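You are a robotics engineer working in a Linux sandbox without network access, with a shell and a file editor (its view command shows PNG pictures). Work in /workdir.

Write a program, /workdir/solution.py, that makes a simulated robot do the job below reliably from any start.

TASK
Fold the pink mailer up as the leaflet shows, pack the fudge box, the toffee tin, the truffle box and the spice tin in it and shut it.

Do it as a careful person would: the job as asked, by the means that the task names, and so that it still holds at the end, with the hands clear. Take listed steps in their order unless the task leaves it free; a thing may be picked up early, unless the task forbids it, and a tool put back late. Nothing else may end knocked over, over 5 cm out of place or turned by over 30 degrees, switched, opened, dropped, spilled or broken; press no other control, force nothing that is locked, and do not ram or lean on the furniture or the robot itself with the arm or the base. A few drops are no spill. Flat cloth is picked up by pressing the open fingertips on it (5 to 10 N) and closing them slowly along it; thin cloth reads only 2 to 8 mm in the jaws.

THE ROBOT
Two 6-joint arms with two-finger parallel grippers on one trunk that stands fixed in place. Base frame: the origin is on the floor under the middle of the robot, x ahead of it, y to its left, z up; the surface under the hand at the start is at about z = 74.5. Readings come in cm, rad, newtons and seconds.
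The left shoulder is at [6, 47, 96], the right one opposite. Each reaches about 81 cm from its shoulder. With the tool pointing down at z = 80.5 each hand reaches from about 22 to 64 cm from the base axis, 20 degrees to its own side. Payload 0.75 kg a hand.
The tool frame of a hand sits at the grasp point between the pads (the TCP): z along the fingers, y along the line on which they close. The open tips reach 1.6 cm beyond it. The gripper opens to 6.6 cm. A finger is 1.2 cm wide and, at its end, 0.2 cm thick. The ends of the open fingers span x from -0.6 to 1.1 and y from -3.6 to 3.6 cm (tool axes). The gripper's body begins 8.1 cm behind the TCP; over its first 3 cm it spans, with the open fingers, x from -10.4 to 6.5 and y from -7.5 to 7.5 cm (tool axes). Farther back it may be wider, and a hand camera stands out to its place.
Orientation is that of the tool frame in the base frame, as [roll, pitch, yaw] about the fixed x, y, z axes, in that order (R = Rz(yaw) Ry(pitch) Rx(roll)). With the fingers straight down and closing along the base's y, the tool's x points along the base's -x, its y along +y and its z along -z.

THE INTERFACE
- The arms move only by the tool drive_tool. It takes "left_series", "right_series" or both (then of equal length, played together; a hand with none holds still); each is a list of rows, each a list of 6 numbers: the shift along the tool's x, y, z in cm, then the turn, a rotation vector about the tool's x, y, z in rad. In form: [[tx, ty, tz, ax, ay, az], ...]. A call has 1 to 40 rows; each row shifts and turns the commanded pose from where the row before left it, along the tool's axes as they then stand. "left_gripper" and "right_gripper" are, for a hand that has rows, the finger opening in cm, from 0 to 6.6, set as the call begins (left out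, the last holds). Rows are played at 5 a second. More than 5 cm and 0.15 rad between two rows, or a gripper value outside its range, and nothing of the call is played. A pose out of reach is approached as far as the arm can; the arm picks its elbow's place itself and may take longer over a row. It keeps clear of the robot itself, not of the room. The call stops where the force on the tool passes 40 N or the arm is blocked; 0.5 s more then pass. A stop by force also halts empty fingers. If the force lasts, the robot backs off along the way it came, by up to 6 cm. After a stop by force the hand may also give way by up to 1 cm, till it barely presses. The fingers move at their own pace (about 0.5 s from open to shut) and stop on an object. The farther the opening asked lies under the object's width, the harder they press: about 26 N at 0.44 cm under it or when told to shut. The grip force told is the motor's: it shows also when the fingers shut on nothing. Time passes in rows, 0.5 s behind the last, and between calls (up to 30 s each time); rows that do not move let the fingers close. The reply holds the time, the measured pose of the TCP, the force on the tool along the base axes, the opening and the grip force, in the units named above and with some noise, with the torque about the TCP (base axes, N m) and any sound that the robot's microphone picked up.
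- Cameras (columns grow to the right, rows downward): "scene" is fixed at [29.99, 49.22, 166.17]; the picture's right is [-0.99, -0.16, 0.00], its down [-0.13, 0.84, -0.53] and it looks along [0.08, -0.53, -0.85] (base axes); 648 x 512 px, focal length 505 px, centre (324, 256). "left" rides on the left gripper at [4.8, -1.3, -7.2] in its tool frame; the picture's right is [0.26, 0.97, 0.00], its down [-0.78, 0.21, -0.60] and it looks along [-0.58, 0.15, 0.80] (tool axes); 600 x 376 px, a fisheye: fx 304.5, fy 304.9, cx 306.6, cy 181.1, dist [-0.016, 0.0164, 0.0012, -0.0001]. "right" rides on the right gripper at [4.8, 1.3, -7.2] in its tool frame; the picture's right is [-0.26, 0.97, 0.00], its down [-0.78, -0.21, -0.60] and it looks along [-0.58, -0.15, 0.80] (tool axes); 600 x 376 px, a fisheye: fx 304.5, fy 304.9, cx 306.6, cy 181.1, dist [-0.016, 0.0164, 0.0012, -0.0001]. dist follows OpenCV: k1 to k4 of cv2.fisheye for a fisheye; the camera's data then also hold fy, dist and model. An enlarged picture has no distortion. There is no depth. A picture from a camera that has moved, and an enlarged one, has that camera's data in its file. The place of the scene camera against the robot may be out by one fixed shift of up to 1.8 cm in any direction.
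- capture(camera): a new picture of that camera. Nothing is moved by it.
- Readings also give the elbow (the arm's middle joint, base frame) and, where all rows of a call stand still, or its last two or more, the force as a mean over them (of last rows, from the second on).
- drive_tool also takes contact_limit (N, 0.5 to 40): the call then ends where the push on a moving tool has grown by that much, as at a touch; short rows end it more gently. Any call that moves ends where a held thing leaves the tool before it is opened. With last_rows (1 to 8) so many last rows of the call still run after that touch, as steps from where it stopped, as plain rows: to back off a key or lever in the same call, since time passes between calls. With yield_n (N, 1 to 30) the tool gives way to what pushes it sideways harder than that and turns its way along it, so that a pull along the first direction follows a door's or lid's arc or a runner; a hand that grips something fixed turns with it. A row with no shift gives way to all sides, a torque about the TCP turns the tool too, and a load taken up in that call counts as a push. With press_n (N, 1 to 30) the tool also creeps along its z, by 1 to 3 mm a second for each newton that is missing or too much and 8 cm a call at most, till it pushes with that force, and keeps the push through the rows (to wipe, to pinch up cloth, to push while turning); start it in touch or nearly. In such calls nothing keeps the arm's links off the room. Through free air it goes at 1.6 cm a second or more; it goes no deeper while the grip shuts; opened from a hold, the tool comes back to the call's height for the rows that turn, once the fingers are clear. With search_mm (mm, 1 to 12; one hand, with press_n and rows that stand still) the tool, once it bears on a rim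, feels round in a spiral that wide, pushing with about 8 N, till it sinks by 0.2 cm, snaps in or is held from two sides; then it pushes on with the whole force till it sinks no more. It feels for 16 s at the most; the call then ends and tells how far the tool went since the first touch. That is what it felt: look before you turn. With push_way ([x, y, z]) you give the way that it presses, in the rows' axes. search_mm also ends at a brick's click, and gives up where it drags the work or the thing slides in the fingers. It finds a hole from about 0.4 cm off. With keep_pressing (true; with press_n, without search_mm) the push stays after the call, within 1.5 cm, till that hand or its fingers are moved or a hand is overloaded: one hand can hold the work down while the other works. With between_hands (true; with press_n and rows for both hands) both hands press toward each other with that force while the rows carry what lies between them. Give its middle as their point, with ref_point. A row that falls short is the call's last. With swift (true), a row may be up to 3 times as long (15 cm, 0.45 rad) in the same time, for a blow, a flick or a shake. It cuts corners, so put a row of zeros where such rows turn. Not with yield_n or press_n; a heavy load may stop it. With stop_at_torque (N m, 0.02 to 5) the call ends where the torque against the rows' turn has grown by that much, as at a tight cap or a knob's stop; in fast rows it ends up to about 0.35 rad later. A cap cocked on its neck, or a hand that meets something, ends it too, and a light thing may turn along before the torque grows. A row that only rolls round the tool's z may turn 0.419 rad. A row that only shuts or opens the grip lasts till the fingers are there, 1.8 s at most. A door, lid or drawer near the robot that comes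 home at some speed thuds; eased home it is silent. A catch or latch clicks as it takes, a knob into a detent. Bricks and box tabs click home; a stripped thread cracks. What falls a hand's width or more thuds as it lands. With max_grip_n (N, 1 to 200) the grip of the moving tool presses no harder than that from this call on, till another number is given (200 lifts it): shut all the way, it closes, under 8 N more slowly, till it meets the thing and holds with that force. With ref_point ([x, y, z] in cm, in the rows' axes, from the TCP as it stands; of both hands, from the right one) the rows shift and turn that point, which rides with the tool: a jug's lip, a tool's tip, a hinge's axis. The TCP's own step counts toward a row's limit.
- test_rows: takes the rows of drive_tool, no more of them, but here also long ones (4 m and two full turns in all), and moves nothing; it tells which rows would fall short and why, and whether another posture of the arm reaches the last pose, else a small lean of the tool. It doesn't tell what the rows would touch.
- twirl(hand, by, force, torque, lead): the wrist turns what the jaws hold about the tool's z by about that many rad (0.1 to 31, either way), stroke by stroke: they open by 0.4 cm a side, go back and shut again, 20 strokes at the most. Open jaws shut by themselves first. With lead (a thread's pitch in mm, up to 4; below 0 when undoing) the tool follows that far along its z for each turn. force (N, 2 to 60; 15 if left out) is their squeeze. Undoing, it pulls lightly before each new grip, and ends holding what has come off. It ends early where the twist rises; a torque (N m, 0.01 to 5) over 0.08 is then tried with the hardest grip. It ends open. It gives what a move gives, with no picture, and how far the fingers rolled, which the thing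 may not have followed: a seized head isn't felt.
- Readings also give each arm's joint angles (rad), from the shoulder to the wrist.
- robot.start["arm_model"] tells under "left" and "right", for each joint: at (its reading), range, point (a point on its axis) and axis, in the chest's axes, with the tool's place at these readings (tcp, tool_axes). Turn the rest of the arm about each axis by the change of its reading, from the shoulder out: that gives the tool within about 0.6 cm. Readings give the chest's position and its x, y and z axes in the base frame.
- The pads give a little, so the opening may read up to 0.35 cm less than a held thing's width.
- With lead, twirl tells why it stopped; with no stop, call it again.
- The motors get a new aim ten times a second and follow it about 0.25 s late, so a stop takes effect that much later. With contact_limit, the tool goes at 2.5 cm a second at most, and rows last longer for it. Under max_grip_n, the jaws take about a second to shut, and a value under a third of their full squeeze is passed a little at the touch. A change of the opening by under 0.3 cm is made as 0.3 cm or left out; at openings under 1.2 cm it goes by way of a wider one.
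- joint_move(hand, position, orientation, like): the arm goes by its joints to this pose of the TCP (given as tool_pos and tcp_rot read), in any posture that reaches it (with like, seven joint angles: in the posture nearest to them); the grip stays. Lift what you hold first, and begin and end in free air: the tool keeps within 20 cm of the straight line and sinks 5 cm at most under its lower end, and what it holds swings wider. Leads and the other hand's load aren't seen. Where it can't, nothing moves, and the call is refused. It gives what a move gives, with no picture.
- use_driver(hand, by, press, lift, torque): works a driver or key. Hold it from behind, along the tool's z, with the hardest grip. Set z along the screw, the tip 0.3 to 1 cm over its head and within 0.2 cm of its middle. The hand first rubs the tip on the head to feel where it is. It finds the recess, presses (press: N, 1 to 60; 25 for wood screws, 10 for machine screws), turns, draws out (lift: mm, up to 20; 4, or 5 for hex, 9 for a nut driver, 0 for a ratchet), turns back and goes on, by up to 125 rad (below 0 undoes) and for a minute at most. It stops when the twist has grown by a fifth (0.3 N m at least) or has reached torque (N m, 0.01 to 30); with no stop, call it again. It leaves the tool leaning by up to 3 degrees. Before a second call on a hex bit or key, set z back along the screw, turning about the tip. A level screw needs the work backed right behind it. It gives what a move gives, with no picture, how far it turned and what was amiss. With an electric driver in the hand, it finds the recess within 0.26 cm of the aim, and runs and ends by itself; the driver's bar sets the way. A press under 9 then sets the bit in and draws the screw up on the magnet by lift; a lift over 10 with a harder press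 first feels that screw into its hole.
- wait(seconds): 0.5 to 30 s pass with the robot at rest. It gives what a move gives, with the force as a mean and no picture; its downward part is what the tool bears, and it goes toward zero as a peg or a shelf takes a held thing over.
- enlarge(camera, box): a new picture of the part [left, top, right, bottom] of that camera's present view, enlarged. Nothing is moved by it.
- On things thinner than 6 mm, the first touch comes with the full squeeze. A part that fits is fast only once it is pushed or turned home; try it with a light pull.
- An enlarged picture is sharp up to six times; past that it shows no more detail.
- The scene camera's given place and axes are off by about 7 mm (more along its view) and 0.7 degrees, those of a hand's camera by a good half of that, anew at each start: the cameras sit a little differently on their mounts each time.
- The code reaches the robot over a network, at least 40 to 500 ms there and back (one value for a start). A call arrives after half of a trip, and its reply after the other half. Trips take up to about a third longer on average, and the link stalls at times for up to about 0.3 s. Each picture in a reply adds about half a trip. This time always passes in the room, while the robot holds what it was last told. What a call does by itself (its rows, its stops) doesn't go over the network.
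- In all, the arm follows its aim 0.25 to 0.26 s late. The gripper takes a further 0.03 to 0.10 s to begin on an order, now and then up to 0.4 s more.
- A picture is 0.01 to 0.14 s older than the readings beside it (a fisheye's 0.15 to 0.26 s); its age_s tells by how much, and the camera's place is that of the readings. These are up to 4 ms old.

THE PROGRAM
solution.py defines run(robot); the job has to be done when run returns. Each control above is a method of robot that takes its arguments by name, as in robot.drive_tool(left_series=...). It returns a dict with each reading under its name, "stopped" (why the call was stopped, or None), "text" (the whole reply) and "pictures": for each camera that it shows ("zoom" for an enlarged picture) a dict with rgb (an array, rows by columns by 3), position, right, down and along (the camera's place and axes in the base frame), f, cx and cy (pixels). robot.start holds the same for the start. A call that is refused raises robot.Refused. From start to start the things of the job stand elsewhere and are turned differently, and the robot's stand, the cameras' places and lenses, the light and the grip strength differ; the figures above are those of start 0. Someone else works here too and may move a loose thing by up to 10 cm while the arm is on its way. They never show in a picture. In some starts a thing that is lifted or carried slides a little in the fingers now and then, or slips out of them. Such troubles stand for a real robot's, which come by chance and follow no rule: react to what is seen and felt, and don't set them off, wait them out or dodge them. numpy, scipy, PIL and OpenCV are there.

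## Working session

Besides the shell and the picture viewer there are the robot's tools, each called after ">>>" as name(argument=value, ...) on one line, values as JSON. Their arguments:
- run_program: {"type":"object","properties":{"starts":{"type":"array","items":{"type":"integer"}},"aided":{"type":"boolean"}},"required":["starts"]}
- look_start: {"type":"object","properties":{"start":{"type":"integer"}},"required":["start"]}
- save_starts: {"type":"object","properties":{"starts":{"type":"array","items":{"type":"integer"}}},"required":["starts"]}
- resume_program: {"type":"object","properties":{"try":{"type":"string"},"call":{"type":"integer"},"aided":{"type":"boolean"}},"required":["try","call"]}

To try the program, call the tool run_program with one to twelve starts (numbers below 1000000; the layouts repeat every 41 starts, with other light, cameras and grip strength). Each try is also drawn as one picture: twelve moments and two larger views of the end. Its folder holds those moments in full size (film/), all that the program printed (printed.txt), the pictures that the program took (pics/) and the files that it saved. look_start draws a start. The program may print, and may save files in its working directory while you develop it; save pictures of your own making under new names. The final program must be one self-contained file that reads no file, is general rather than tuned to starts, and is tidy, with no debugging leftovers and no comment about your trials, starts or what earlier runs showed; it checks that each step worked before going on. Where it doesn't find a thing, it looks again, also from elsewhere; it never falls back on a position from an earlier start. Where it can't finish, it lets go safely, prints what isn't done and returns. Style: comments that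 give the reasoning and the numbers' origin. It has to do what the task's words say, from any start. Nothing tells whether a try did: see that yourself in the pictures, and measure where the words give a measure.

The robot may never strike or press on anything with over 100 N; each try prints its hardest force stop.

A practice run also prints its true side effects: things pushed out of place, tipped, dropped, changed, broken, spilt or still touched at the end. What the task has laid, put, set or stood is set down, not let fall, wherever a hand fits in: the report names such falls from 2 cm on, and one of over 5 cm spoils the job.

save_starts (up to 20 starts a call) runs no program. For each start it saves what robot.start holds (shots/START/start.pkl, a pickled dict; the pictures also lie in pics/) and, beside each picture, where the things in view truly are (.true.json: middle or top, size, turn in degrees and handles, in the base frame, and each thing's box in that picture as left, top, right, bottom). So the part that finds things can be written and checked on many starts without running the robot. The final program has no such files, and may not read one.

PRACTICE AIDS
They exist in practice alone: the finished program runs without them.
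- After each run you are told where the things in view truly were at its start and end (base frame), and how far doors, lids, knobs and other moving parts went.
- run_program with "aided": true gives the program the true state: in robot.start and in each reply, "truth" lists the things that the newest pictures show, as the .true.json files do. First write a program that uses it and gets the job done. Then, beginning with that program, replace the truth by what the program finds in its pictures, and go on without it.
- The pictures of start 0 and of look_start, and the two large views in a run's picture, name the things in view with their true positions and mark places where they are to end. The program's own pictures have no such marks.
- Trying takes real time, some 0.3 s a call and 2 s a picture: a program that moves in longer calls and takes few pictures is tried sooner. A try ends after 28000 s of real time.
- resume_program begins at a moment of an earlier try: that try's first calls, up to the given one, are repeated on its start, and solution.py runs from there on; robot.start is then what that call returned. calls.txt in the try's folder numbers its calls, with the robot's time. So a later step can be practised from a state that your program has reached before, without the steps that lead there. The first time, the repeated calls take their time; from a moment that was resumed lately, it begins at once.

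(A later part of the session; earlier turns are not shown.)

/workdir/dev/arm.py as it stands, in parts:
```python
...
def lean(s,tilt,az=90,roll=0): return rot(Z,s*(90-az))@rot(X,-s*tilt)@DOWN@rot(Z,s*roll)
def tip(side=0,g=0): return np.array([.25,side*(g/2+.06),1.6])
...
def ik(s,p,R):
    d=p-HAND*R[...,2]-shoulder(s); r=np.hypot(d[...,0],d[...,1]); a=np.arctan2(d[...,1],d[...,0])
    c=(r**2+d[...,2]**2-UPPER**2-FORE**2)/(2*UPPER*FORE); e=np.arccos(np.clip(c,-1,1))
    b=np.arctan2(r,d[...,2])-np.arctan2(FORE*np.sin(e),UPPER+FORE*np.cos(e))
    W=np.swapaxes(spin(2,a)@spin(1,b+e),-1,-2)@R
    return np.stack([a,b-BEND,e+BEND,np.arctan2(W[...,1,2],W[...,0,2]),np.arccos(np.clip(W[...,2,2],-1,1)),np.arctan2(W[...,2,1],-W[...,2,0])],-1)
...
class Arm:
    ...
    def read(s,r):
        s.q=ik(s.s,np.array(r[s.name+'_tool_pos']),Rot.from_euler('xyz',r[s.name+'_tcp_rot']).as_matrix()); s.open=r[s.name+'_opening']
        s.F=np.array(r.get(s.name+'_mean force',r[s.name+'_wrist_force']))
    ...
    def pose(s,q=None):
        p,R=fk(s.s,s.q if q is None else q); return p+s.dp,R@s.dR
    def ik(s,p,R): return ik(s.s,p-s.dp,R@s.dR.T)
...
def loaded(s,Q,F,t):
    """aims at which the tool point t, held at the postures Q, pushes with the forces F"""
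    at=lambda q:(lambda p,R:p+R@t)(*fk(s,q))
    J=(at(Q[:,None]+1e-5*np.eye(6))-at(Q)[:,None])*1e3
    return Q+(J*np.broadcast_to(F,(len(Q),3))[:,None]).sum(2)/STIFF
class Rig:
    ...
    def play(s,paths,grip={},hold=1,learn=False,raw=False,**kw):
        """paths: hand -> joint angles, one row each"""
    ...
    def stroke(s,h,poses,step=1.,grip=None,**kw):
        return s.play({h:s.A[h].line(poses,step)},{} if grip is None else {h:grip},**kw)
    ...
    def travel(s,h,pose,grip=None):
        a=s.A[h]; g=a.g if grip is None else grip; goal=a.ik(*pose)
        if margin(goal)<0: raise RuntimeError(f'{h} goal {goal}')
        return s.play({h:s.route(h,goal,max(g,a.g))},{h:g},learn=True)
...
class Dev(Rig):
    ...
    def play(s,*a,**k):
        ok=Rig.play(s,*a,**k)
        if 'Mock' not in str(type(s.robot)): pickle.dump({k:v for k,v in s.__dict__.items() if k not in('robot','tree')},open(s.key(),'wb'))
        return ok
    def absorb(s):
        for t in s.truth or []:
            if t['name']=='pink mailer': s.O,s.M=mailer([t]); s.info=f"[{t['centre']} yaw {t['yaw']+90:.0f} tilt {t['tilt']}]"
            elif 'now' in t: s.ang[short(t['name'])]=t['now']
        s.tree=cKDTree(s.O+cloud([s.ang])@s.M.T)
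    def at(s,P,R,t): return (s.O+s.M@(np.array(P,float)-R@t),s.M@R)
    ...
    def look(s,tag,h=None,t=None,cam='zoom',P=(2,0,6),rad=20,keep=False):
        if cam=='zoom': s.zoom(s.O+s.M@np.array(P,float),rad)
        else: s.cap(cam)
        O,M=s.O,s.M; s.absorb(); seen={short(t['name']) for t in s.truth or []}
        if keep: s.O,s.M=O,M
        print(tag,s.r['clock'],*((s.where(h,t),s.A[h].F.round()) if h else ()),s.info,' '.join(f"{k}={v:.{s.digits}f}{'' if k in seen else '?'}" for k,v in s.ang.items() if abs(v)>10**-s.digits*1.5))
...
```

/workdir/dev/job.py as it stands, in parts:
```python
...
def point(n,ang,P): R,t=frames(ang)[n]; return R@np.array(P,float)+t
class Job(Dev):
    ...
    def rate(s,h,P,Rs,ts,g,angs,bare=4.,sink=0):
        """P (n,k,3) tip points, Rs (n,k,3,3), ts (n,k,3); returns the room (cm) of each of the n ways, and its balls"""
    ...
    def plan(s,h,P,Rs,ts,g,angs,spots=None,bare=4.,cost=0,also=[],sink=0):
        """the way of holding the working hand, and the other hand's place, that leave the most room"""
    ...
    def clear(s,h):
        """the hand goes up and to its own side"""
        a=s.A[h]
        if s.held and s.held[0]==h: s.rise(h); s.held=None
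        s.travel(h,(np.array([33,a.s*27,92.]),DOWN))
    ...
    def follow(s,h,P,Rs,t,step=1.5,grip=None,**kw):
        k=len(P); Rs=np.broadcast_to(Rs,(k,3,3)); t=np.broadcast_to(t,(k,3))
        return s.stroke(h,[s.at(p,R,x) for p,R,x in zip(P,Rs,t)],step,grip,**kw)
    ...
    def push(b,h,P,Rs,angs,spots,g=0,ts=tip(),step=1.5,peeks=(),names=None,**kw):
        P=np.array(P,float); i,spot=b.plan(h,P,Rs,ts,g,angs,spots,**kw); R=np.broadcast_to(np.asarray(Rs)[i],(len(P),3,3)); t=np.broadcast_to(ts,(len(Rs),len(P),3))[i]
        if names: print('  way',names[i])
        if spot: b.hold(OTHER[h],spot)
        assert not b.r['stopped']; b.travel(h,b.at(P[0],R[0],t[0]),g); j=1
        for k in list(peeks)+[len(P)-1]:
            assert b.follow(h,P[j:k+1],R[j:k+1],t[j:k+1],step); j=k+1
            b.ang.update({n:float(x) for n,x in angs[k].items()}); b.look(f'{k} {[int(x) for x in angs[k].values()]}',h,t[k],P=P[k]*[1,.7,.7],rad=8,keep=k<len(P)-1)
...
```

>>> resume_program(try="064_start5", call=129, aided=true)

```text
start 5: the program ran to its end; ended at 298 s after 45 calls; force stops 1, the hardest at 44 N; side effects: gift front is still touched; picture: runs/065_start5/film.png
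truly, at the start (base frame, cm): pink mailer middle [33.4, -2.4, 74.6], turned -93.0 degrees; fudge box middle [41.5, 40.4, 76.3], turned 143.0 degrees; pink mailer inside top [33.8, -2.4, 74.8], turned -93.0 degrees; toffee tin middle [35.6, 33.6, 76.3], turned 132.0 degrees; truffle box middle [34.4, -45.9, 76.3], turned 6.0 degrees; spice tin middle [34.0, -36.9, 76.3], turned -5.0 degrees; pink mailer left outer wall middle [34.2, 9.8, 74.6], turned to -0.0 degrees (shut 90.0, open 0.0); pink mailer left wall top middle [34.4, 13.1, 74.6], turned to 0.0 degrees (shut 90.0, open 0.0); pink mailer left inner wall middle [34.6, 16.2, 74.6], turned to 0.0 degrees (shut 90.0, open 0.0); pink mailer left front ear middle [25.7, 9.6, 74.6], turned to -0.0 degrees (shut 90.0, open 0.0); pink mailer left back ear middle [42.5, 8.6, 74.6], turned to 0.0 degrees (shut 90.0, open 0.0); pink mailer right inner wall middle [32.3, -21.0, 74.6], turned to 0.0 degrees (shut 90.0, open 0.0); pink mailer right wall top middle [32.5, -17.8, 74.6], turned to 0.0 degrees (shut 90.0, open 0.0); pink mailer front wall middle [24.9, -1.9, 74.6], turned to 0.0 degrees (shut 90.0, open 0.0); pink mailer back wall middle [42.0, -2.9, 74.6], turned to -0.0 degrees (shut 90.0, open 0.0); pink mailer right outer wall middle [32.7, -14.6, 74.6], turned to -0.0 degrees (shut 90.0, open 0.0)
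truly, at the end (base frame, cm): pink mailer middle [36.5, -3.0, 74.6], turned -100.0 degrees; fudge box middle [41.5, 40.4, 76.3], turned 143.0 degrees; pink mailer inside top [36.9, -3.1, 74.8], turned -100.0 degrees; truffle box middle [34.4, -45.9, 76.3], turned 6.0 degrees; spice tin middle [34.0, -36.9, 76.3], turned -5.0 degrees; pink mailer front wall middle [30.9, -2.0, 77.5], turned to 88.2 degrees (shut 90.0, open 0.0); pink mailer left inner wall middle [38.5, 7.7, 81.5], turned to 60.4 degrees (shut 90.0, open 0.0); pink mailer right front ear middle [28.9, -13.3, 77.4], turned to 0.5 degrees (shut 90.0, open 0.0); pink mailer left lid wing middle [45.5, 5.7, 85.9], turned to 19.4 degrees (shut 90.0, open 0.0); pink mailer left wall top middle [38.9, 9.9, 79.5], turned to 32.4 degrees (shut 90.0, open 0.0); pink mailer right outer wall middle [34.3, -15.1, 74.7], turned to 0.5 degrees (shut 90.0, open 0.0); pink mailer left back ear middle [42.1, 5.4, 78.0], turned to 83.3 degrees (shut 90.0, open 0.0); pink mailer left front ear middle [35.0, 6.6, 77.5], turned to 85.0 degrees (shut 90.0, open 0.0); pink mailer left outer wall middle [38.5, 8.0, 76.9], turned to 50.1 degrees (shut 90.0, open 0.0); pink mailer right wall top middle [33.8, -18.3, 74.7], turned to -0.2 degrees (shut 90.0, open 0.0); pink mailer lid middle [44.3, -4.4, 85.7], turned to 8.9 degrees (shut 90.0, open 0.0)
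truly, parts that move: pink mailer left outer wall turns from 90 (shut) to 0 (open) degrees: -0 at the start, -0 to 90.5 on the way, 50.1 at the end; pink mailer left wall top turns from 90 (shut) to 0 (open) degrees: 0 at the start, 0 to 64.7 on the way, 32.4 at the end; pink mailer left inner wall turns from 90 (shut) to 0 (open) degrees: 0 at the start, 0 to 110.6 on the way, 60.4 at the end; pink mailer left front ear turns from 90 (shut) to 0 (open) degrees: -0 at the start, -0 to 90.1 on the way, 85 at the end; pink mailer left back ear turns from 90 (shut) to 0 (open) degrees: 0 at the start, -5.5 to 159.9 on the way, 83.3 at the end; pink mailer right inner wall turns from 90 (shut) to 0 (open) degrees: 0 at the start, 0 to 0.3 on the way, 0.2 at the end; pink mailer right wall top turns from 90 (shut) to 0 (open) degrees: 0 at the start, -0.2 to 0 on the way, -0.2 at the end; pink mailer front wall turns from 90 (shut) to 0 (open) degrees: 0 at the start, 0 to 89.4 on the way, 88.2 at the end
  plan 0 [3.83 6.67 7.09] hold ((0, -3, 0.3), 13, 10, 0) [2.43 7.2  4.76] 9.6
  lift (array([ 0.  , 21.35,  0.  ]), -10, 1, 13, 10)
in 5.86 [ 16 -23   7  26  12 -23] [-0.04 22.01  0.16] [-10.  15.  12.] FW=52 BW=74 LID=12 LBE=83 LFE=82? LWG=17? RBE=-6
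up 2.84 [ 8 21  8 16  0 -5] [-0.22 18.48  5.53] [-1.  4. -7.] FW=52 BW=74 LID=12? LOW=9 LWT=32 LIW=17 LBE=83 LFE=82? LWG=17 RBE=-6
off 6.61 [ -5  19  -2   3  -9 -13] [-0.17 21.85  6.36] [11. -9. -6.] FW=52 BW=74 LID=12 LWT=32? LIW=3 LBE=83 LFE=82? LWG=17 RBE=-6
side 265.0 [[36.0, -2.3, 74.6] yaw -5 tilt 0] FW=52 BW=74 LID=12? LWT=12 LIW=3 LBE=83 LFE=82? LWG=17 RBE=-6
  plan 3 [3.67 3.44 2.63]
(25, -90)
pinch 0.2 273.0 [-5.99 -4.56  1.69] [-9. -9.  7.] [[36.2, -2.3, 74.6] yaw -6 tilt 0] FW=89 BW=74? LID=12? LWT=12 LIW=3 LBE=83 LFE=81 LWG=17 RBE=-6?
pressed 0.2 274.4 [-5.97 -4.55  1.69] [ 3.  6. 16.] [[36.2, -2.3, 74.6] yaw -6 tilt 0] FW=89 BW=74? LID=12? LWT=12 LIW=3 LBE=83 LFE=81 LWG=17 RBE=-6?
4 0.0 279.9 [ 0.28 17.91  3.9 ] [-1.  5. -6.] [[36.3, -2.6, 74.6] yaw -8 tilt 0] FW=89 BW=73 LID=12? LWT=39 LIW=16 LBE=83 LFE=81 LWG=17 RBE=-6?
6 0.0 282.7 [ 0.18 12.31  8.17] [-0.  4. -6.] [[36.3, -2.6, 74.6] yaw -8 tilt 0] FW=89 BW=73 LID=12? LOW=47 LWT=43 LIW=12 LBE=83 LFE=85 LWG=17 RBE=-6?
8 5.37 284.9 [0.07 7.62 8.62] [-9.  9.  4.] [[36.3, -2.6, 74.6] yaw -8 tilt 0] FW=89 BW=73 LID=12? LOW=73 LWT=53 LIW=14 LBE=83 LFE=88 LWG=17 RBE=-6?
9 5.37 286.8 [0.09 5.74 7.34] [-10.   9.   4.] [[36.3, -2.6, 74.6] yaw -8 tilt 0] FW=89 BW=73 LID=12? LOW=85 LWT=65 LIW=15 LBE=89 LFE=89 LWG=17 RBE=-6?
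10 5.37 288.4 [0.17 5.27 5.85] [-11.  12.   6.] [[36.3, -2.6, 74.6] yaw -8 tilt 0] FW=89 BW=74 LID=12? LOW=90 LWT=60 LIW=38 LBE=100 LFE=90 LWG=17 RBE=-6?
11 5.39 290.1 [0.28 5.69 4.29] [-9. 10.  5.] [[36.3, -2.6, 74.6] yaw -8 tilt 0] FW=89 BW=73 LID=12? LOW=90 LWT=48 LIW=78 LBE=94 LFE=90 LWG=17 RBE=-6?
13 5.51 291.8 [1.34 6.09 3.67] [-10.  15.  13.] [[36.6, -3.0, 74.6] yaw -10 tilt 0] FW=88 BW=74 LID=12? LOW=88 LWT=41 LIW=97 LBE=89 LFE=89 LWG=19 RBE=-6?
13 2.61 294.0 [1.38 5.29 3.9 ] [-4.  5. 11.] [[36.6, -3.0, 74.7] yaw -11 tilt 1] FW=88 BW=74 LID=12? LOW=89 LWT=36 LIW=111 LBE=89 LFE=90 LWG=21 RBE=-6?
13 4.18 295.8 [1.42 5.67 3.68] [ 1.  1. 13.] [[36.6, -3.1, 74.6] yaw -11 tilt 0] FW=88 BW=74 LID=12? LOW=89 LWT=36 LIW=107 LBE=89 LFE=89 LWG=19 RBE=-6?
off 297.4 [[36.5, -3.0, 74.6] yaw -10 tilt 0] FW=88 BW=74? LID=9 LOW=50 LWT=32 LIW=60 LBE=83 LFE=85 LWG=19 RBE=-6?
```

```bash
cd /workdir; ls runs/065_start5/pics | tail -24 | tr '\n' ' '; cat tools/mont.py | head -20
```

```text
193_zoom.json 193_zoom.png 195_zoom.json 195_zoom.png 198_zoom.json 198_zoom.png 200_zoom.json 200_zoom.png 202_zoom.json 202_zoom.png 204_zoom.json 204_zoom.png 207_zoom.json 207_zoom.png 209_zoom.json 209_zoom.png 211_zoom.json 211_zoom.png 213_zoom.json 213_zoom.png 215_zoom.json 215_zoom.png 217_zoom.json 217_zoom.png import sys, cv2, numpy as np, glob, os
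# usage: mont.py run cols scale patterns...   (run: 'last' or number)
run=sys.argv[1]; cols=int(sys.argv[2]); sc=float(sys.argv[3])
ds=sorted(glob.glob('/workdir/runs/*'))
d=ds[-1] if run=='last' else [x for x in ds if os.path.basename(x).startswith(run)][-1]
fs=[]
for p in sys.argv[4:]: fs+=sorted(glob.glob(f'{d}/pics/{p}*.png')) or sorted(glob.glob(f'{d}/{p}*.png'))
ims=[]
for f in fs:
    a=cv2.imread(f); a=cv2.resize(a,None,fx=sc,fy=sc,interpolation=cv2.INTER_AREA if sc<1 else cv2.INTER_CUBIC)
    cv2.putText(a,os.path.basename(f)[:-4],(3,14),0,.5,(0,255,0),1); ims.append(a)
rows=[]
for k in range(0,len(ims),cols):
    r=ims[k:k+cols]; h=max(a.shape[0] for a in r)
    rows.append(np.hstack([np.pad(a,((0,h-a.shape[0]),(0,0),(0,0))) for a in r]))
w=max(r.shape[1] for r in rows)
cv2.imwrite('/workdir/pics/a.png',np.vstack([np.pad(r,((0,0),(0,w-r.shape[1]),(0,0))) for r in rows]))
print(d,len(ims))
```

```bash
cd /workdir; python3 tools/mont.py last 3 .6 204_zoom 207_zoom 209_zoom 211_zoom 213_zoom 217_zoom
```

```text
/workdir/runs/065_start5 6
```

View /workdir/pics/a.png

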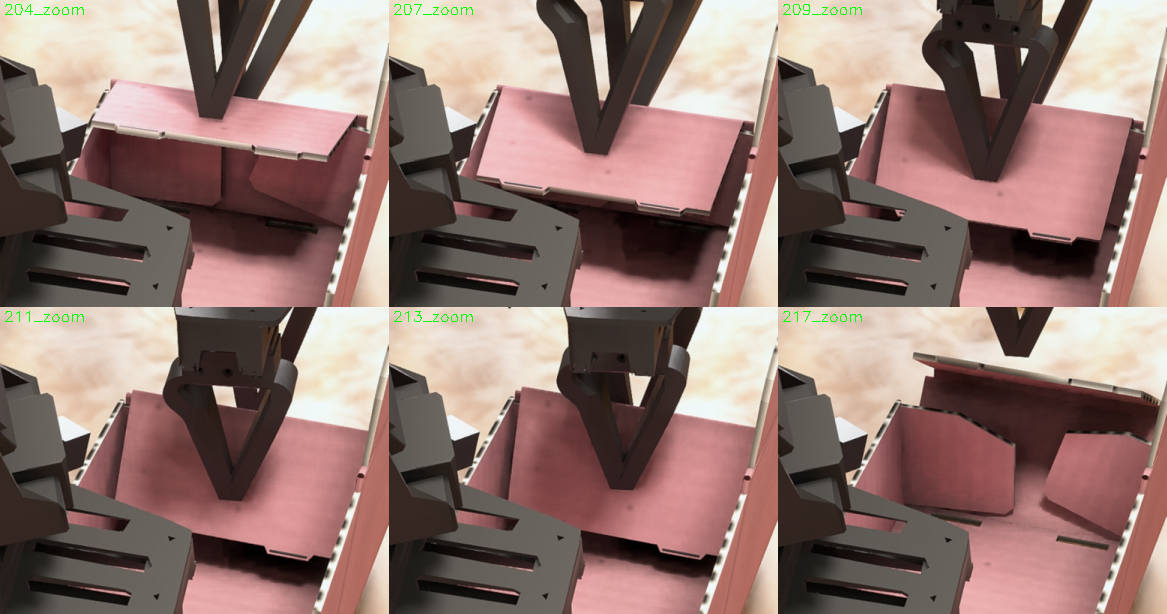

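```bash
cd /workdir
cat >> dev/job.py <<'E'
    def die(b,h,g=5.4):
        a=b.A[h]; s=a.s; n='LR'[s<0]
        K=np.array([(11.5,12,30,6.6),(8.5,8.8,32,6.6),(6.2,7.2,28,6.6),(5.3,5.6,22,g),(5.6,4,12,g),(6.1,2.8,3,g),(8.95-g/2,2,0,g)])
        C=[(50,32,60)]*2+[(70,40,50),(85,60,40),(90,70,50),(90,80,70),(90,80,70)]; angs=[{n+'OW':c[0],n+'WT':c[1],n+'IW':c[2]} for c in C]
        ways=[(f,al,u) for f in(0,180) for al in(0,10,20,30,40) for u in(0,-1.5)]
        P=np.array([np.c_[0*K[:,0]+u,K[:,0]*s,K[:,1]] for f,al,u in ways]); Rs=np.array([[rot(X,-s*x)@rot(Y,-al)@DOWN@rot(Z,f) for x in K[:,2]] for f,al,u in ways])
        ts=np.array([[tip(-s if f==0 else s,x) for x in K[:,3]] for f,al,u in ways])
        i,_=b.plan(h,P,Rs,ts,g,angs,bare=8.5,cost=[w[1]*.005 for w in ways]); print(ways[i]); P,R,t=P[i],Rs[i],ts[i]
        tell=lambda k:b.look(f'{k} {a.open}',h,t[k],P=(0,9*s,4),rad=7,keep=True)
        b.travel(h,b.at(P[0],R[0],t[0]),6.6); j=1
        for k in(2,3,4,6):
            assert b.follow(h,P[j:k+1],R[j:k+1],t[j:k+1],1.,grip=K[k,3]); j=k+1; tell(k)
        b.play({h:a.qd[None]},{h:0},hold=4); tell(k)
        b.play({h:a.qd[None]},{h:4},hold=2); tell(k); p,Q=a.pose(); b.stroke(h,[(p-8*Q[:,2],Q)],2); b.look('off',P=(0,9*s,4),rad=7)
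E
cat > solution.py <<'E'
import sys; sys.path.insert(0,'/workdir/dev')
from job import *
def run(robot):
    b=Job(robot); b.digits=1; b.look('begin',P=(3,5,4),rad=10); h='left'
    K=[(60,16,-1.5),(65,6,-1.5),(80,6,-.3),(96,6,-.3),(80,6,-.3),(60,6,-1.5),(60,18,-1.5)]
    P=[point('BW',{'BW':x},(10,v,w)) for x,v,w in K]
    b.push(h,P,[[lean(1,t,az,0)] for t in(50,58) for az in(90,105,120)],[{'BW':max(74,min(k[0],90))} for k in K],None,peeks=(3,5))
    b.die(h)
E
tail -2 runs/065_start5/calls.txt; tools/py tools/dry.py t297.4 2>&1 | cut -c1-140 | grep -v '^[0-9]'
```

```text
173 297.4 s drive_tool
174 297.7 s enlarge
begin 297.4 [[36.6, -3.1, 74.6] yaw -11 tilt 0] FW=87.7 BW=74.5 LID=12.1? TF=-0.4? LOW=89.0 LWT=36.0 LIW=107.0 LBE=89.1 LFE=89.4 LWG=19.4 RO
  plan 1 [0.01 3.51 0.88]
  plan 5 [2.21 8.09 1.2 ]
(0, 20, -1.5)
off 322.8 [[36.6, -3.1, 74.6] yaw -11 tilt 0] FW=87.7 BW=74.5 LID=12.1? TF=-0.4? LOW=89.0 LWT=36.0 LIW=107.0 LBE=89.1 LFE=89.4 LWG=19.4 ROW=
dry ok 322.8
```

>>> resume_program(try="065_start5", call=174, aided=true)

```text
start 5: the program ran to its end; ended at 332 s after 24 calls; force stops 0; side effects: gift front is still touched; picture: runs/066_start5/film.png
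truly, at the start (base frame, cm): pink mailer middle [33.4, -2.4, 74.6], turned -93.0 degrees; fudge box middle [41.5, 40.4, 76.3], turned 143.0 degrees; pink mailer inside top [33.8, -2.4, 74.8], turned -93.0 degrees; toffee tin middle [35.6, 33.6, 76.3], turned 132.0 degrees; truffle box middle [34.4, -45.9, 76.3], turned 6.0 degrees; spice tin middle [34.0, -36.9, 76.3], turned -5.0 degrees; pink mailer left outer wall middle [34.2, 9.8, 74.6], turned to -0.0 degrees (shut 90.0, open 0.0); pink mailer left wall top middle [34.4, 13.1, 74.6], turned to 0.0 degrees (shut 90.0, open 0.0); pink mailer left inner wall middle [34.6, 16.2, 74.6], turned to 0.0 degrees (shut 90.0, open 0.0); pink mailer left front ear middle [25.7, 9.6, 74.6], turned to -0.0 degrees (shut 90.0, open 0.0); pink mailer left back ear middle [42.5, 8.6, 74.6], turned to 0.0 degrees (shut 90.0, open 0.0); pink mailer right inner wall middle [32.3, -21.0, 74.6], turned to 0.0 degrees (shut 90.0, open 0.0); pink mailer right wall top middle [32.5, -17.8, 74.6], turned to 0.0 degrees (shut 90.0, open 0.0); pink mailer front wall middle [24.9, -1.9, 74.6], turned to 0.0 degrees (shut 90.0, open 0.0); pink mailer back wall middle [42.0, -2.9, 74.6], turned to -0.0 degrees (shut 90.0, open 0.0); pink mailer right outer wall middle [32.7, -14.6, 74.6], turned to -0.0 degrees (shut 90.0, open 0.0)
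truly, at the end (base frame, cm): pink mailer middle [36.0, -2.6, 74.6], turned -96.0 degrees; fudge box middle [41.5, 40.4, 76.3], turned 143.0 degrees; pink mailer inside top [36.4, -2.6, 74.8], turned -96.0 degrees; toffee tin middle [35.6, 33.6, 76.3], turned 132.0 degrees; truffle box middle [34.4, -45.9, 76.3], turned 6.0 degrees; spice tin middle [34.0, -36.9, 76.3], turned -5.0 degrees; pink mailer front wall middle [30.4, -2.0, 77.5], turned to 89.7 degrees (shut 90.0, open 0.0); pink mailer right front ear middle [29.1, -13.4, 77.4], turned to 0.5 degrees (shut 90.0, open 0.0); pink mailer left inner wall middle [37.2, 8.2, 81.8], turned to 62.0 degrees (shut 90.0, open 0.0); pink mailer right outer wall middle [34.6, -14.8, 74.7], turned to 0.7 degrees (shut 90.0, open 0.0); pink mailer left front ear middle [33.8, 6.9, 77.4], turned to 86.6 degrees (shut 90.0, open 0.0); pink mailer left wall top middle [37.4, 10.3, 79.6], turned to 25.1 degrees (shut 90.0, open 0.0); pink mailer left lid wing middle [43.3, 6.9, 85.9], turned to 14.3 degrees (shut 90.0, open 0.0); pink mailer right wall top middle [34.3, -18.0, 74.7], turned to -0.2 degrees (shut 90.0, open 0.0); pink mailer left outer wall middle [37.2, 8.5, 77.0], turned to 52.2 degrees (shut 90.0, open 0.0); pink mailer left back ear middle [40.7, 6.2, 77.8], turned to 83.3 degrees (shut 90.0, open 0.0)
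truly, parts that move: pink mailer left outer wall turns from 90 (shut) to 0 (open) degrees: -0 at the start, -0 to 91.4 on the way, 52.2 at the end; pink mailer left wall top turns from 90 (shut) to 0 (open) degrees: 0 at the start, 0 to 64.7 on the way, 25.1 at the end; pink mailer left inner wall turns from 90 (shut) to 0 (open) degrees: 0 at the start, 0 to 110.6 on the way, 62 at the end; pink mailer left front ear turns from 90 (shut) to 0 (open) degrees: -0 at the start, -0 to 122.8 on the way, 86.6 at the end; pink mailer left back ear turns from 90 (shut) to 0 (open) degrees: 0 at the start, 0 to 124.1 on the way, 83.3 at the end; pink mailer right inner wall turns from 90 (shut) to 0 (open) degrees: 0 at the start, 0 to 0 on the way, 0 at the end; pink mailer right wall top turns from 90 (shut) to 0 (open) degrees: 0 at the start, -0.2 to 0 on the way, -0.2 at the end; pink mailer front wall turns from 90 (shut) to 0 (open) degrees: 0 at the start, 0 to 92.4 on the way, 89.7 at the end
begin 297.4 [[36.5, -3.0, 74.6] yaw -10 tilt 0] FW=88.2 BW=74.5? LID=12.1? TF=-0.4? LOW=50.1 LWT=32.4 LIW=60.4 LBE=83.2 LFE=85.0 LWG=19.4 ROW=0.5 RWT=-0.2 RIW=0.3? RBE=-5.5? RFE=0.5
  plan 1 [0.01 3.51 1.23]
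3 [90] 305.8 [6.12 6.56 3.64] [ 20. -10.  -7.] [[36.2, -2.8, 75.0] yaw -8 tilt 4] FW=92.4 BW=86.5 LID=12.1? TF=-0.4? LOW=48.9 LWT=32.1 LIW=60.1 LBE=83.4 LFE=88.2 LWG=10.6 ROW=0.7 RWT=-0.2? RIW=0.3? RBE=-5.5? RFE=0.5
5 [74] 307.5 [9.38 6.29 3.05] [-19.  14.   6.] [[36.3, -2.9, 74.6] yaw -9 tilt 0] FW=88.3 BW=73.1 LID=10.8 TF=-0.4? LOW=48.9 LWT=32.1? LIW=60.1 LBE=83.2 LFE=88.2? LWG=11.3 ROW=0.9 RWT=-0.2 RIW=0.3? RBE=-5.5? RFE=0.5
6 [74] 310.3 [ 9.56 17.87  2.25] [17. -8. -9.] [[36.3, -2.9, 74.6] yaw -9 tilt 0] FW=88.3 BW=73.1 LID=10.8? TF=-0.4? LOW=48.9 LWT=32.1 LIW=60.1 LBE=83.2 LFE=88.2? LWG=14.3 ROW=0.9 RWT=-0.2 RIW=0.3? RBE=-5.5? RFE=0.5
  plan 5 [3.13 8.09 0.81]
(0, 20, -1.5)
2 6.55 315.9 [-1.45  6.38  7.11] [-7.  9.  4.] [[36.3, -2.9, 74.6] yaw -9 tilt 0] FW=88.6 BW=73.1? LID=10.8? TF=-0.4? LOW=62.0 LWT=37.6 LIW=70.6 LBE=83.2 LFE=86.8 LWG=14.3 ROW=0.9 RWT=-0.2 RIW=0.3? RBE=-5.5? RFE=0.5
3 5.42 317.7 [-1.21  5.51  5.76] [-6. 10.  4.] [[36.3, -2.9, 74.6] yaw -9 tilt 0] FW=88.6 BW=73.1? LID=10.8? TF=-0.4? LOW=80.5 LWT=36.5 LIW=71.5 LBE=101.4 LFE=88.6 LWG=14.3 ROW=0.9 RWT=-0.2 RIW=0.3? RBE=-5.5? RFE=0.5
4 5.45 319.3 [-1.04  4.89  5.17] [-5.  6.  9.] [[36.3, -2.9, 74.6] yaw -9 tilt 0] FW=88.6 BW=77.8 LID=10.8? TF=-0.4? LOW=89.8 LWT=27.4 LIW=80.3 LBE=120.3 LFE=89.5 LWG=14.3 ROW=0.9 RWT=-0.2? RIW=0.3? RBE=-5.5? RFE=0.5
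6 5.34 321.1 [-0.94  4.72  5.13] [-14.  15.  26.] [[36.3, -2.9, 74.6] yaw -9 tilt 0] FW=88.2 BW=79.4 LID=10.8? TF=-0.4? LOW=91.4 LWT=28.2 LIW=79.8 LBE=124.0 LFE=116.9 LWG=14.3 ROW=0.9 RWT=-0.2? RIW=0.3? RBE=-5.5? RFE=0.5
6 4.29 327.9 [-0.8   5.06  5.06] [-13.  13.  28.] [[36.3, -2.9, 74.6] yaw -9 tilt 0] FW=88.2 BW=79.5 LID=10.8? TF=-0.4? LOW=91.3 LWT=4.5 LIW=108.4 LBE=110.7 LFE=122.8 LWG=14.3 ROW=0.9 RWT=-0.2? RIW=0.3? RBE=-5.5? RFE=0.5
6 4.29 329.4 [-0.77  5.08  4.99] [-10.   9.  28.] [[36.3, -2.9, 74.6] yaw -9 tilt 0] FW=88.3 BW=80.5 LID=10.8? TF=-0.4? LOW=91.2 LWT=17.3 LIW=97.4 LBE=111.5 LFE=116.9 LWG=14.3 ROW=0.9 RWT=-0.2? RIW=0.3? RBE=-5.5? RFE=0.5
off 331.9 [[36.0, -2.6, 74.6] yaw -6 tilt 0] FW=89.7 BW=80.5? LID=10.8? TF=-0.4? LOW=52.2 LWT=25.1 LIW=62.0 LBE=83.3 LFE=86.6 LWG=14.3 ROW=0.7 RWT=-0.2 RIW=0.3? RBE=-5.5? RFE=0.5
```

```bash
cd /workdir; python3 - <<'E'
s=open('/workdir/dev/job.py').read()
s=s[:s.index("    def die(b,h")]
s+='''    def shove(b,h,F=12):
        """pushes the back wall from behind till the front wall lies flat on the robot's plate"""
        a=b.A[h]; s=a.s; bw=b.ang['BW']; v=3*s; W=lambda x,v,w=-.2:point('BW',{'BW':x},(9.3,v,w))
        P=np.array([W(bw,17*s,-2),W(bw,v,-1.5),W(bw,v),W((bw+90)/2,v),W(90,v)]); P[:,2]=np.maximum(P[:,2],1)
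        ways=[(tl,az,ro) for tl in(45,52,60) for az in(105,120,135) for ro in(0,90,-90)]; Rs=[lean(s,*w) for w in ways]
        i,_=b.plan(h,P,Rs,tip(),0,[{},{},{},{'BW':(bw+90)/2},{'BW':90}]); R=Rs[i]; print(ways[i])
        b.travel(h,b.at(P[0],R,tip()),0); b.follow(h,P[1:3],R,tip(),1.5)
        b.O=np.array([18.3+5.8,b.O[1],74.5]); b.M=np.eye(3); b.ang.update(BW=90,FW=90)
        b.follow(h,P[4:],R,tip(),.7); b.look('touch',h,tip(),P=(0,0,3),rad=10)
        for k in range(2): b.play({h:loaded(s,a.q[None],-F*X,tip())},hold=2)
        b.look('pushed',h,tip(),P=(0,0,3),rad=10)
    def die(b,h):
        a=b.A[h]; s=a.s; n='LR'[s<0]
        K=np.array([(16,6,42,6.6),(12.6,3,42,6.6),(9.5,4.2,40,6.6),(9.5,4.2,24,5.6),(9.55,3.6,12,4.4),(9.6,2.4,4,3.2),(9.6,2,0,1.4)])
        C=[(50,32,60)]*2+[(90,32,60),(90,40,60),(90,57,73),(90,75,80),(90,88,88)]; angs=[{n+'OW':c[0],n+'WT':c[1],n+'IW':c[2]} for c in C]
        ways=[(f,al,u) for f in(0,180) for al in(0,7,14,21,28) for u in(0,-1,1)]
        P=np.array([np.c_[0*K[:,0]+u,K[:,0]*s,K[:,1]] for f,al,u in ways]); Rs=np.array([[rot(X,-s*x)@rot(Y,-al)@DOWN@rot(Z,f) for x in K[:,2]] for f,al,u in ways])
        ts=np.array([[tip(s if f==0 else -s,x) for x in K[:,3]] for f,al,u in ways])
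        i,_=b.plan(h,P,Rs,ts,4.4,angs,bare=9.5,cost=[w[1]*.005 for w in ways]); print(ways[i]); P,R,t=P[i],Rs[i],ts[i]
        tell=lambda k:b.look(f'{k} {a.open}',h,t[k],P=(0,9*s,4),rad=7,keep=True)
        b.travel(h,b.at(P[0],R[0],t[0]),6.6); j=1
        for k in(2,3,4,5,6):
            assert b.follow(h,P[j:k+1],R[j:k+1],t[j:k+1],1.,grip=K[k,3]); j=k+1; tell(k)
        b.play({h:a.qd[None]},{h:0},hold=4); tell(k)
        b.play({h:a.qd[None]},{h:4},hold=2); tell(k); p,Q=a.pose(); b.stroke(h,[(p-8*Q[:,2],Q)],2); b.look('off',P=(0,9*s,4),rad=7)
'''
open('/workdir/dev/job.py','w').write(s)
E
cat > solution.py <<'E'
import sys; sys.path.insert(0,'/workdir/dev')
from job import *
def run(robot):
    b=Job(robot); b.look('begin',P=(3,5,4),rad=10); h='right'; a=b.A[h]
    b.clear('left'); p,R=a.pose(); P=b.M.T@(p-b.O); R=b.M.T@R; b.O=np.array([29.5,-2,74.5]); b.M=np.eye(3)
    b.stroke(h,[(b.O+P,R)],.8); b.play({h:a.qd[None]},{h:6.6}); p,Q=a.pose(); b.stroke(h,[(p-8*Q[:,2],Q)],2); b.ang['FW']=52; b.look('moved',P=(0,0,3),rad=14)
    b.shove(h); b.die('left')
E
sed 's/b.look(f*.\(moved\|touch\|pushed\).*rad=1[04])/pass/' -i /dev/null; cat > /tmp/t.py <<'E'
import sys; sys.path.insert(0,'/workdir/dev')
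import job
old=job.Dev.look
def look(s,*a,**k): s.truth=None; s.absorb()
job.Dev.look=look
import runpy; sys.argv=['',sys.argv[1]]; runpy.run_path('/workdir/tools/dry.py')
E
cp /tmp/t.py tools/dry0.py; tools/py tools/dry0.py t297.4 2>&1 | cut -c1-140
```

```text
  plan 24 [0.53 1.4  2.01]
(60, 135, 0)
  plan 0 [-0.    3.56  2.86]
(0, 0, 0)
dry ok 336.4sed: couldn't edit /dev/null: not a regular file
```

```bash
cd /workdir; cat > /tmp/t.py <<'E'
import sys,os; sys.path.insert(0,'/workdir/dev')
from job import *
import glob
b=Job.__new__(Job); b.__dict__.update(pickle.load(open(glob.glob('/workdir/dev/states/297.4_*')[0],'rb')))
b.O=np.array([24.1,-2,74.5]); b.M=np.eye(3)
for lid,wg in((11,18),(11,0),(0,0),(-20,0)):
  b.ang.update(BW=90,FW=90,LID=lid,LWG=wg); h='left'; s=1; n='L'
  K=np.array([(16,6,42,6.6),(12.6,3,42,6.6),(9.5,4.2,40,6.6),(9.5,4.2,24,5.6),(9.55,3.6,12,4.4),(9.6,2.4,4,3.2),(9.6,2,0,1.4)])
  C=[(50,32,60)]*2+[(90,32,60),(90,40,60),(90,57,73),(90,75,80),(90,88,88)]; angs=[{n+'OW':c[0],n+'WT':c[1],n+'IW':c[2]} for c in C]
  ways=[(f,al,u) for f in(0,180) for al in(0,10,20,30,40) for u in(0,-1.5,1.5)]
  P=np.array([np.c_[0*K[:,0]+u,K[:,0]*s,K[:,1]] for f,al,u in ways]); Rs=np.array([[rot(X,-s*x)@rot(Y,-al)@DOWN@rot(Z,f) for x in K[:,2]] for f,al,u in ways])
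  ts=np.array([[tip(s if f==0 else -s,x) for x in K[:,3]] for f,al,u in ways])
  r=b.rate(h,P,Rs,ts,4.4,angs,9.5)[0]-[.8,.3,0]; print(lid,wg)
  for i in np.argsort(-r.min(1))[:4]: print('  ',ways[i],r[i])
E
tools/py /tmp/t.py
```

```text
11 18
   (0, 0, 0) [-0.62  3.26  2.86]
   (180, 30, 1.5) [-0.3  -0.8   3.66]
   (180, 30, 0) [ 1.15 -1.3   3.93]
   (180, 30, -1.5) [ 1.55 -1.3   4.2 ]
11 0
   (0, 0, 0) [-0.76  3.26  2.86]
   (180, 30, 1.5) [ 1.18 -0.8   3.66]
   (0, 0, -1.5) [-1.26  2.    2.6 ]
   (180, 30, 0) [ 1.37 -1.3   3.93]
0 0
   (180, 30, 1.5) [ 1.96 -0.8   3.66]
   (0, 0, 0) [-0.85  3.26  2.86]
   (0, 0, 1.5) [-1.15  3.71  3.12]
   (180, 30, 0) [ 1.37 -1.3   3.93]
-20 0
   (180, 30, 1.5) [ 1.96 -0.8   3.66]
   (180, 30, 0) [ 1.37 -1.3   3.93]
   (180, 30, -1.5) [ 1.55 -1.3   4.2 ]
   (0, 0, -1.5) [-1.66  2.    2.6 ]
```

```bash
cd /workdir; python3 - <<'E'
s=open('/workdir/dev/job.py').read()
s=s[:s.index("    def die(b,h")]
s+='''    def thread(b,h,P,Rs,ts,gs,angs,bare=4.,cost=0,stiff=3.,sink=0):
        """for each way point one of the n ways, so that the hand keeps room and turns little"""
        a=b.A[h]; n,k=np.shape(Rs)[:2]; P,ts,gs=np.broadcast_to(P,(n,k,3)),np.broadcast_to(ts,(n,k,3)),np.broadcast_to(gs,k); Rs=np.asarray(Rs)
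        parts=np.array([b.rate(h,P[:,j:j+1],Rs[:,j:j+1],ts[:,j:j+1],gs[j],angs[j:j+1],bare,sink)[0] for j in range(k)]); C=np.exp(-parts/1.2).sum(2)+cost
        R=b.M@Rs; Q=a.ik(b.O+P@b.M.T-np.einsum('nkij,nkj->nki',R,ts),R); best=C[0]; back=[]
        for j in range(1,k):
            D=best[:,None]+stiff*((Q[:,None,j-1]-Q[None,:,j])**2).sum(2); back.append(D.argmin(0)); best=D.min(0)+C[j]
        I=[best.argmin()]
        for B in back[::-1]: I.insert(0,B[I[0]])
        J=np.arange(k); print('  thread',parts[J,I].min(0)); return I,P[I,J],Rs[I,J],ts[I,J]
    def lid_back(b,h):
        s=b.A[h].s; l0=b.ang['LID']; K=[(l0,17,4),(l0,6,3),(l0,6,.5),(-10,6,.5),(-30,6,.5),(-52,6,.5),(-25,6,2),(-25,12,6)]
        P=[point('LID',{'BW':90,'LID':l},(20,v*s,w)) for l,v,w in K]; angs=[{'LID':max(k[0],-25) if i>5 else k[0]} for i,k in enumerate(K)]
        ways=[(tl,az) for tl in(30,45,60) for az in(30,50,70,90)]
        I,P,R,t=b.thread(h,P,[[lean(s,*w,0)]*len(K) for w in ways],tip(),0,angs); print([ways[i] for i in I])
        b.travel(h,b.at(P[0],R[0],t[0]),0); b.follow(h,P[1:],R[1:],t[1:],2); b.ang['LID']=-25; b.look('lid back',P=(6,0,10),rad=12)
    def die(b,h):
        a=b.A[h]; s=a.s; n='LR'[s<0]
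        K=np.array([(16,6,42,6.6),(12.6,3,42,6.6),(9.5,4.2,40,6.6),(9.5,4.2,24,5.6),(9.55,3.6,12,4.4),(9.6,2.6,4,3.2),(9.6,2.4,0,1.4)])
        C=[(50,32,60)]*2+[(90,32,60),(90,40,60),(90,57,73),(90,75,80),(90,88,88)]; angs=[{n+'OW':c[0],n+'WT':c[1],n+'IW':c[2]} for c in C]
        ways=[(f,al,u) for f in(0,180) for al in range(0,36,5) for u in(.5,)]
        P=np.array([np.c_[0*K[:,0]+u,K[:,0]*s,K[:,1]] for f,al,u in ways]); Rs=np.array([[rot(X,-s*x)@rot(Y,-al)@DOWN@rot(Z,f) for x in K[:,2]] for f,al,u in ways])
        ts=np.array([[tip(s if f==0 else -s,x) for x in K[:,3]] for f,al,u in ways])
        I,P,R,t=b.thread(h,P,Rs,ts,K[:,3],angs,bare=9.5); print([ways[i][:2] for i in I])
        tell=lambda k:b.look(f'{k} {a.open}',h,t[k],P=(0,9*s,4),rad=7,keep=True)
        b.travel(h,b.at(P[0],R[0],t[0]),6.6); j=1
        for k in(2,3,4,5,6):
            assert b.follow(h,P[j:k+1],R[j:k+1],t[j:k+1],1.,grip=K[k,3]); j=k+1; tell(k)
        b.play({h:a.qd[None]},{h:0},hold=4); tell(k)
        b.play({h:a.qd[None]},{h:4},hold=2); tell(k); p,Q=a.pose(); b.stroke(h,[(p-8*Q[:,2],Q)],2); b.look('off',P=(0,9*s,4),rad=7)
'''
open('/workdir/dev/job.py','w').write(s)
E
sed -i "s/b.shove(h); b.die('left')/b.shove(h); b.lid_back('left'); b.die('left')/" solution.py;  tools/py tools/dry0.py t297.4 2>&1 | cut -c1-140
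```

```text
  plan 24 [0.53 1.4  2.01]
(60, 135, 0)
  thread [2.17 4.91 5.94]
[(60, 30), (60, 30), (60, 30), (60, 30), (60, 30), (60, 30), (60, 30), (60, 30)]
  thread [ 2.3  -0.1   3.48]
[(180, 25), (180, 25), (180, 30), (180, 35), (180, 30), (180, 25), (180, 20)]
dry ok 352.8
```

>>> resume_program(try="065_start5", call=174, aided=true)

```text
start 5: the program ran to its end; ended at 358 s after 34 calls; force stops 0; side effects: gift front is still touched; gift right front ear is still touched; gift back is still touched; picture: runs/067_start5/film.png
truly, at the start (base frame, cm): pink mailer middle [33.4, -2.4, 74.6], turned -93.0 degrees; fudge box middle [41.5, 40.4, 76.3], turned 143.0 degrees; pink mailer inside top [33.8, -2.4, 74.8], turned -93.0 degrees; toffee tin middle [35.6, 33.6, 76.3], turned 132.0 degrees; truffle box middle [34.4, -45.9, 76.3], turned 6.0 degrees; spice tin middle [34.0, -36.9, 76.3], turned -5.0 degrees; pink mailer left outer wall middle [34.2, 9.8, 74.6], turned to -0.0 degrees (shut 90.0, open 0.0); pink mailer left wall top middle [34.4, 13.1, 74.6], turned to 0.0 degrees (shut 90.0, open 0.0); pink mailer left inner wall middle [34.6, 16.2, 74.6], turned to 0.0 degrees (shut 90.0, open 0.0); pink mailer left front ear middle [25.7, 9.6, 74.6], turned to -0.0 degrees (shut 90.0, open 0.0); pink mailer left back ear middle [42.5, 8.6, 74.6], turned to 0.0 degrees (shut 90.0, open 0.0); pink mailer right inner wall middle [32.3, -21.0, 74.6], turned to 0.0 degrees (shut 90.0, open 0.0); pink mailer right wall top middle [32.5, -17.8, 74.6], turned to 0.0 degrees (shut 90.0, open 0.0); pink mailer front wall middle [24.9, -1.9, 74.6], turned to 0.0 degrees (shut 90.0, open 0.0); pink mailer back wall middle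 [42.0, -2.9, 74.6], turned to -0.0 degrees (shut 90.0, open 0.0); pink mailer right outer wall middle [32.7, -14.6, 74.6], turned to -0.0 degrees (shut 90.0, open 0.0)
truly, at the end (base frame, cm): pink mailer middle [23.2, -0.5, 74.7], turned -90.0 degrees; fudge box middle [41.5, 40.4, 76.3], turned 143.0 degrees; pink mailer inside top [23.6, -0.5, 74.8], turned -90.0 degrees; toffee tin middle [35.6, 33.6, 76.3], turned 132.0 degrees; truffle box middle [34.4, -45.9, 76.3], turned 6.0 degrees; spice tin middle [34.0, -36.9, 76.3], turned -5.0 degrees; pink mailer back wall middle [28.7, -0.5, 77.6], turned to 92.3 degrees (shut 90.0, open 0.0); pink mailer right back ear middle [29.0, -12.0, 77.4], turned to -5.5 degrees (shut 90.0, open 0.0); pink mailer right lid wing middle [29.0, -10.8, 86.0], turned to 0.1 degrees (shut 90.0, open 0.0); pink mailer lid middle [29.0, -0.5, 85.9], turned to -5.0 degrees (shut 90.0, open 0.0); pink mailer right outer wall middle [23.2, -12.7, 74.7], turned to 0.1 degrees (shut 90.0, open 0.0); pink mailer left lid wing middle [28.8, 9.8, 86.0], turned to 3.8 degrees (shut 90.0, open 0.0); pink mailer left inner wall middle [23.3, 10.8, 81.6], turned to 58.9 degrees (shut 90.0, open 0.0); pink mailer right wall top middle [23.2, -16.0, 74.7], turned to -0.2 degrees (shut 90.0, open 0.0); pink mailer left wall top middle [23.2, 12.9, 79.3], turned to 31.2 degrees (shut 90.0, open 0.0); pink mailer front wall middle [17.5, -0.5, 77.6], turned to 89.6 degrees (shut 90.0, open 0.0)
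truly, parts that move: pink mailer left outer wall turns from 90 (shut) to 0 (open) degrees: -0 at the start, -0 to 50.1 on the way, 47.1 at the end; pink mailer left wall top turns from 90 (shut) to 0 (open) degrees: 0 at the start, 0 to 32.4 on the way, 31.2 at the end; pink mailer left inner wall turns from 90 (shut) to 0 (open) degrees: 0 at the start, 0 to 60.4 on the way, 58.9 at the end; pink mailer left front ear turns from 90 (shut) to 0 (open) degrees: -0 at the start, -0 to 86.5 on the way, 85.9 at the end; pink mailer left back ear turns from 90 (shut) to 0 (open) degrees: 0 at the start, 0 to 88.1 on the way, 88.1 at the end; pink mailer right inner wall turns from 90 (shut) to 0 (open) degrees: 0 at the start, 0 to 0.2 on the way, 0.2 at the end; pink mailer right wall top turns from 90 (shut) to 0 (open) degrees: 0 at the start, -0.2 to 0 on the way, -0.2 at the end; pink mailer front wall turns from 90 (shut) to 0 (open) degrees: 0 at the start, 0 to 92.5 on the way, 89.6 at the end
LWG=19? RBE=-6 RFE=2
  thread [2.11 5.8  5.99]
[(60, 30), (60, 30), (60, 30), (60, 30), (60, 30), (60, 30), (60, 30), (60, 30)]
lid back 337.0 [[23.0, -0.5, 74.7] yaw -1 tilt 1] FW=92? BW=92 LID=-6 LOW=50? LWT=31 LIW=59 LBE=88? LFE=85? LWG=4 RBE=-6 RFE=2?
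  thread [-0.28  3.42  3.11]
[(0, 5), (0, 0), (0, 0), (0, 0), (0, 0), (0, 0), (0, 0)]
   NOTE 344.2 ["stopped in row 26 (left hand): the arm was blocked (arm near the robot's body); the commanded pose is now the measured one"]
   NOTE 345.4 ["left hand out of reach, approached as far as the arm can: row 2 (row 2: the arm would meet the robot's body; short by 0.4 cm and 0.105 rad)"]
2 6.61 345.4 [-4.03 14.22 10.76] [-4.  9.  0.] [[23.2, -0.5, 74.7] yaw 0 tilt 0] FW=92? BW=92 LID=-5 LOW=47 LWT=31 LIW=59 LBE=88? LFE=86 LWG=4? RBE=-6 RFE=2?
   NOTE 346.6 ["left hand out of reach, approached as far as the arm can: row 1 (row 1: the arm would meet the robot's body; short by 0.3 cm and 0.087 rad)"]
3 5.6 346.6 [-4.18 14.64 10.61] [-5.  8.  1.] [[23.2, -0.5, 74.7] yaw 0 tilt 0] FW=92? BW=92 LID=-5 LOW=47 LWT=31 LIW=59 LBE=88? LFE=86 LWG=4? RBE=-6 RFE=2?
   NOTE 347.8 ["left hand out of reach, approached as far as the arm can: row 1 (row 1: the arm would meet the robot's body; short by 0.5 cm and 0.087 rad)"]
4 4.41 347.8 [-4.2  14.8  10.65] [ 2. -1.  4.] [[23.2, -0.5, 74.7] yaw 0 tilt 0] FW=92? BW=92 LID=-5 LOW=47 LWT=31 LIW=59 LBE=88? LFE=86 LWG=4 RBE=-6 RFE=2?
   NOTE 349.5 ["left hand out of reach, approached as far as the arm can: row 1 (row 1: the arm would meet the robot's body; short by 0.4 cm and 0.052 rad)"]
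5 3.19 349.5 [-4.28 15.09 10.34] [ 2. -4.  4.] [[23.2, -0.5, 74.7] yaw 0 tilt 0] FW=92? BW=92 LID=-5 LOW=47 LWT=31 LIW=59 LBE=88? LFE=86 LWG=4 RBE=-6 RFE=2?
6 1.39 350.9 [-4.35 14.87 10.29] [ 1. -3.  6.] [[23.2, -0.5, 74.7] yaw 0 tilt 0] FW=92? BW=92 LID=-5 LOW=47 LWT=31 LIW=59 LBE=88? LFE=86 LWG=4 RBE=-6 RFE=2?
6 0.0 353.1 [-4.27 15.02 10.16] [ 3. -3.  4.] [[23.2, -0.5, 74.7] yaw 0 tilt 0] FW=92? BW=92 LID=-5 LOW=47 LWT=31 LIW=59 LBE=88? LFE=86 LWG=4 RBE=-6 RFE=2?
6 4.0 354.9 [-4.32 15.02 10.13] [ 1. -2.  3.] [[23.2, -0.5, 74.7] yaw 0 tilt 0] FW=92? BW=92 LID=-5 LOW=47 LWT=31 LIW=59 LBE=88? LFE=86 LWG=4 RBE=-6 RFE=2?
   NOTE 357.9 ['left hand out of reach, approached as far as the arm can: row 10 (row 10: joint 6 at its end (1 is at the shoulder); short by 0.6 cm and 0.087 rad)']
off 357.9 [[23.2, -0.5, 74.7] yaw 0 tilt 0] FW=90 BW=92 LID=-5 LOW=47? LWT=31 LIW=59 LBE=88? LFE=86? LWG=4 RBE=-6 RFE=2?
```

```bash
cd /workdir; head -6 runs/067_start5/printed.txt | cut -c1-200; ls runs/067_start5/film runs/067_start5/pics | tr '\n' ' ' | tail -c 700
```

```text
begin 297.4 [[36.5, -3.0, 74.6] yaw -10 tilt 0] FW=88 BW=74? LID=12? LOW=50 LWT=32 LIW=60 LBE=83 LFE=85 LWG=19 RBE=-6?
moved 306.9 [[29.7, -1.7, 74.6] yaw 3 tilt 0] FW=57 BW=72 LID=10 LOW=50? LWT=32? LIW=60? LBE=83? LFE=85? LWG=19 RBE=-6
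  plan 24 [0.14 1.28 1.23]
(60, 135, 0)
touch 320.2 [ 6.16 -3.96  3.96] [15.  8. -8.] [[24.2, -0.8, 74.7] yaw 0 tilt 1] FW=81 BW=85 LID=10 LOW=50? LWT=32? LIW=60? LBE=83 LFE=85? LWG=19? RBE=-6
pushed 323.2 [ 5.69 -4.15  3.23] [18.  3.  2.] [[23.1, -0.8, 74.7] yaw -1 tilt 0] FW=92 BW=92 LID=2 LOW=50? LWT=32? LIW=60? LBE=88 LFE=85? LWG=19? RBE=-6 RFE=2
runs/067_start5/film: 00_297s.png 01_297s.png 02_314s.png 03_314s.png 04_314s.png 05_332s.png 06_332s.png 07_350s.png 08_350s.png 09_350s.png 10_358s.png 11_358s.png  runs/067_start5/pics: 220_zoom.json 220_zoom.png 221_zoom.json 221_zoom.png 222_zoom.json 222_zoom.png 227_zoom.json 227_zoom.png 232_zoom.json 232_zoom.png 235_zoom.json 235_zoom.png 239_zoom.json 239_zoom.png 242_zoom.json 242_zoom.png 244_zoom.json 244_zoom.png 246_zoom.json 246_zoom.png 249_zoom.json 249_zoom.png 251_zoom.json 251_zoom.png 253_zoom.json 253_zoom.png 255_zoom.json 255_zoom.png 257_zoom.json 257_zoom.png 
```

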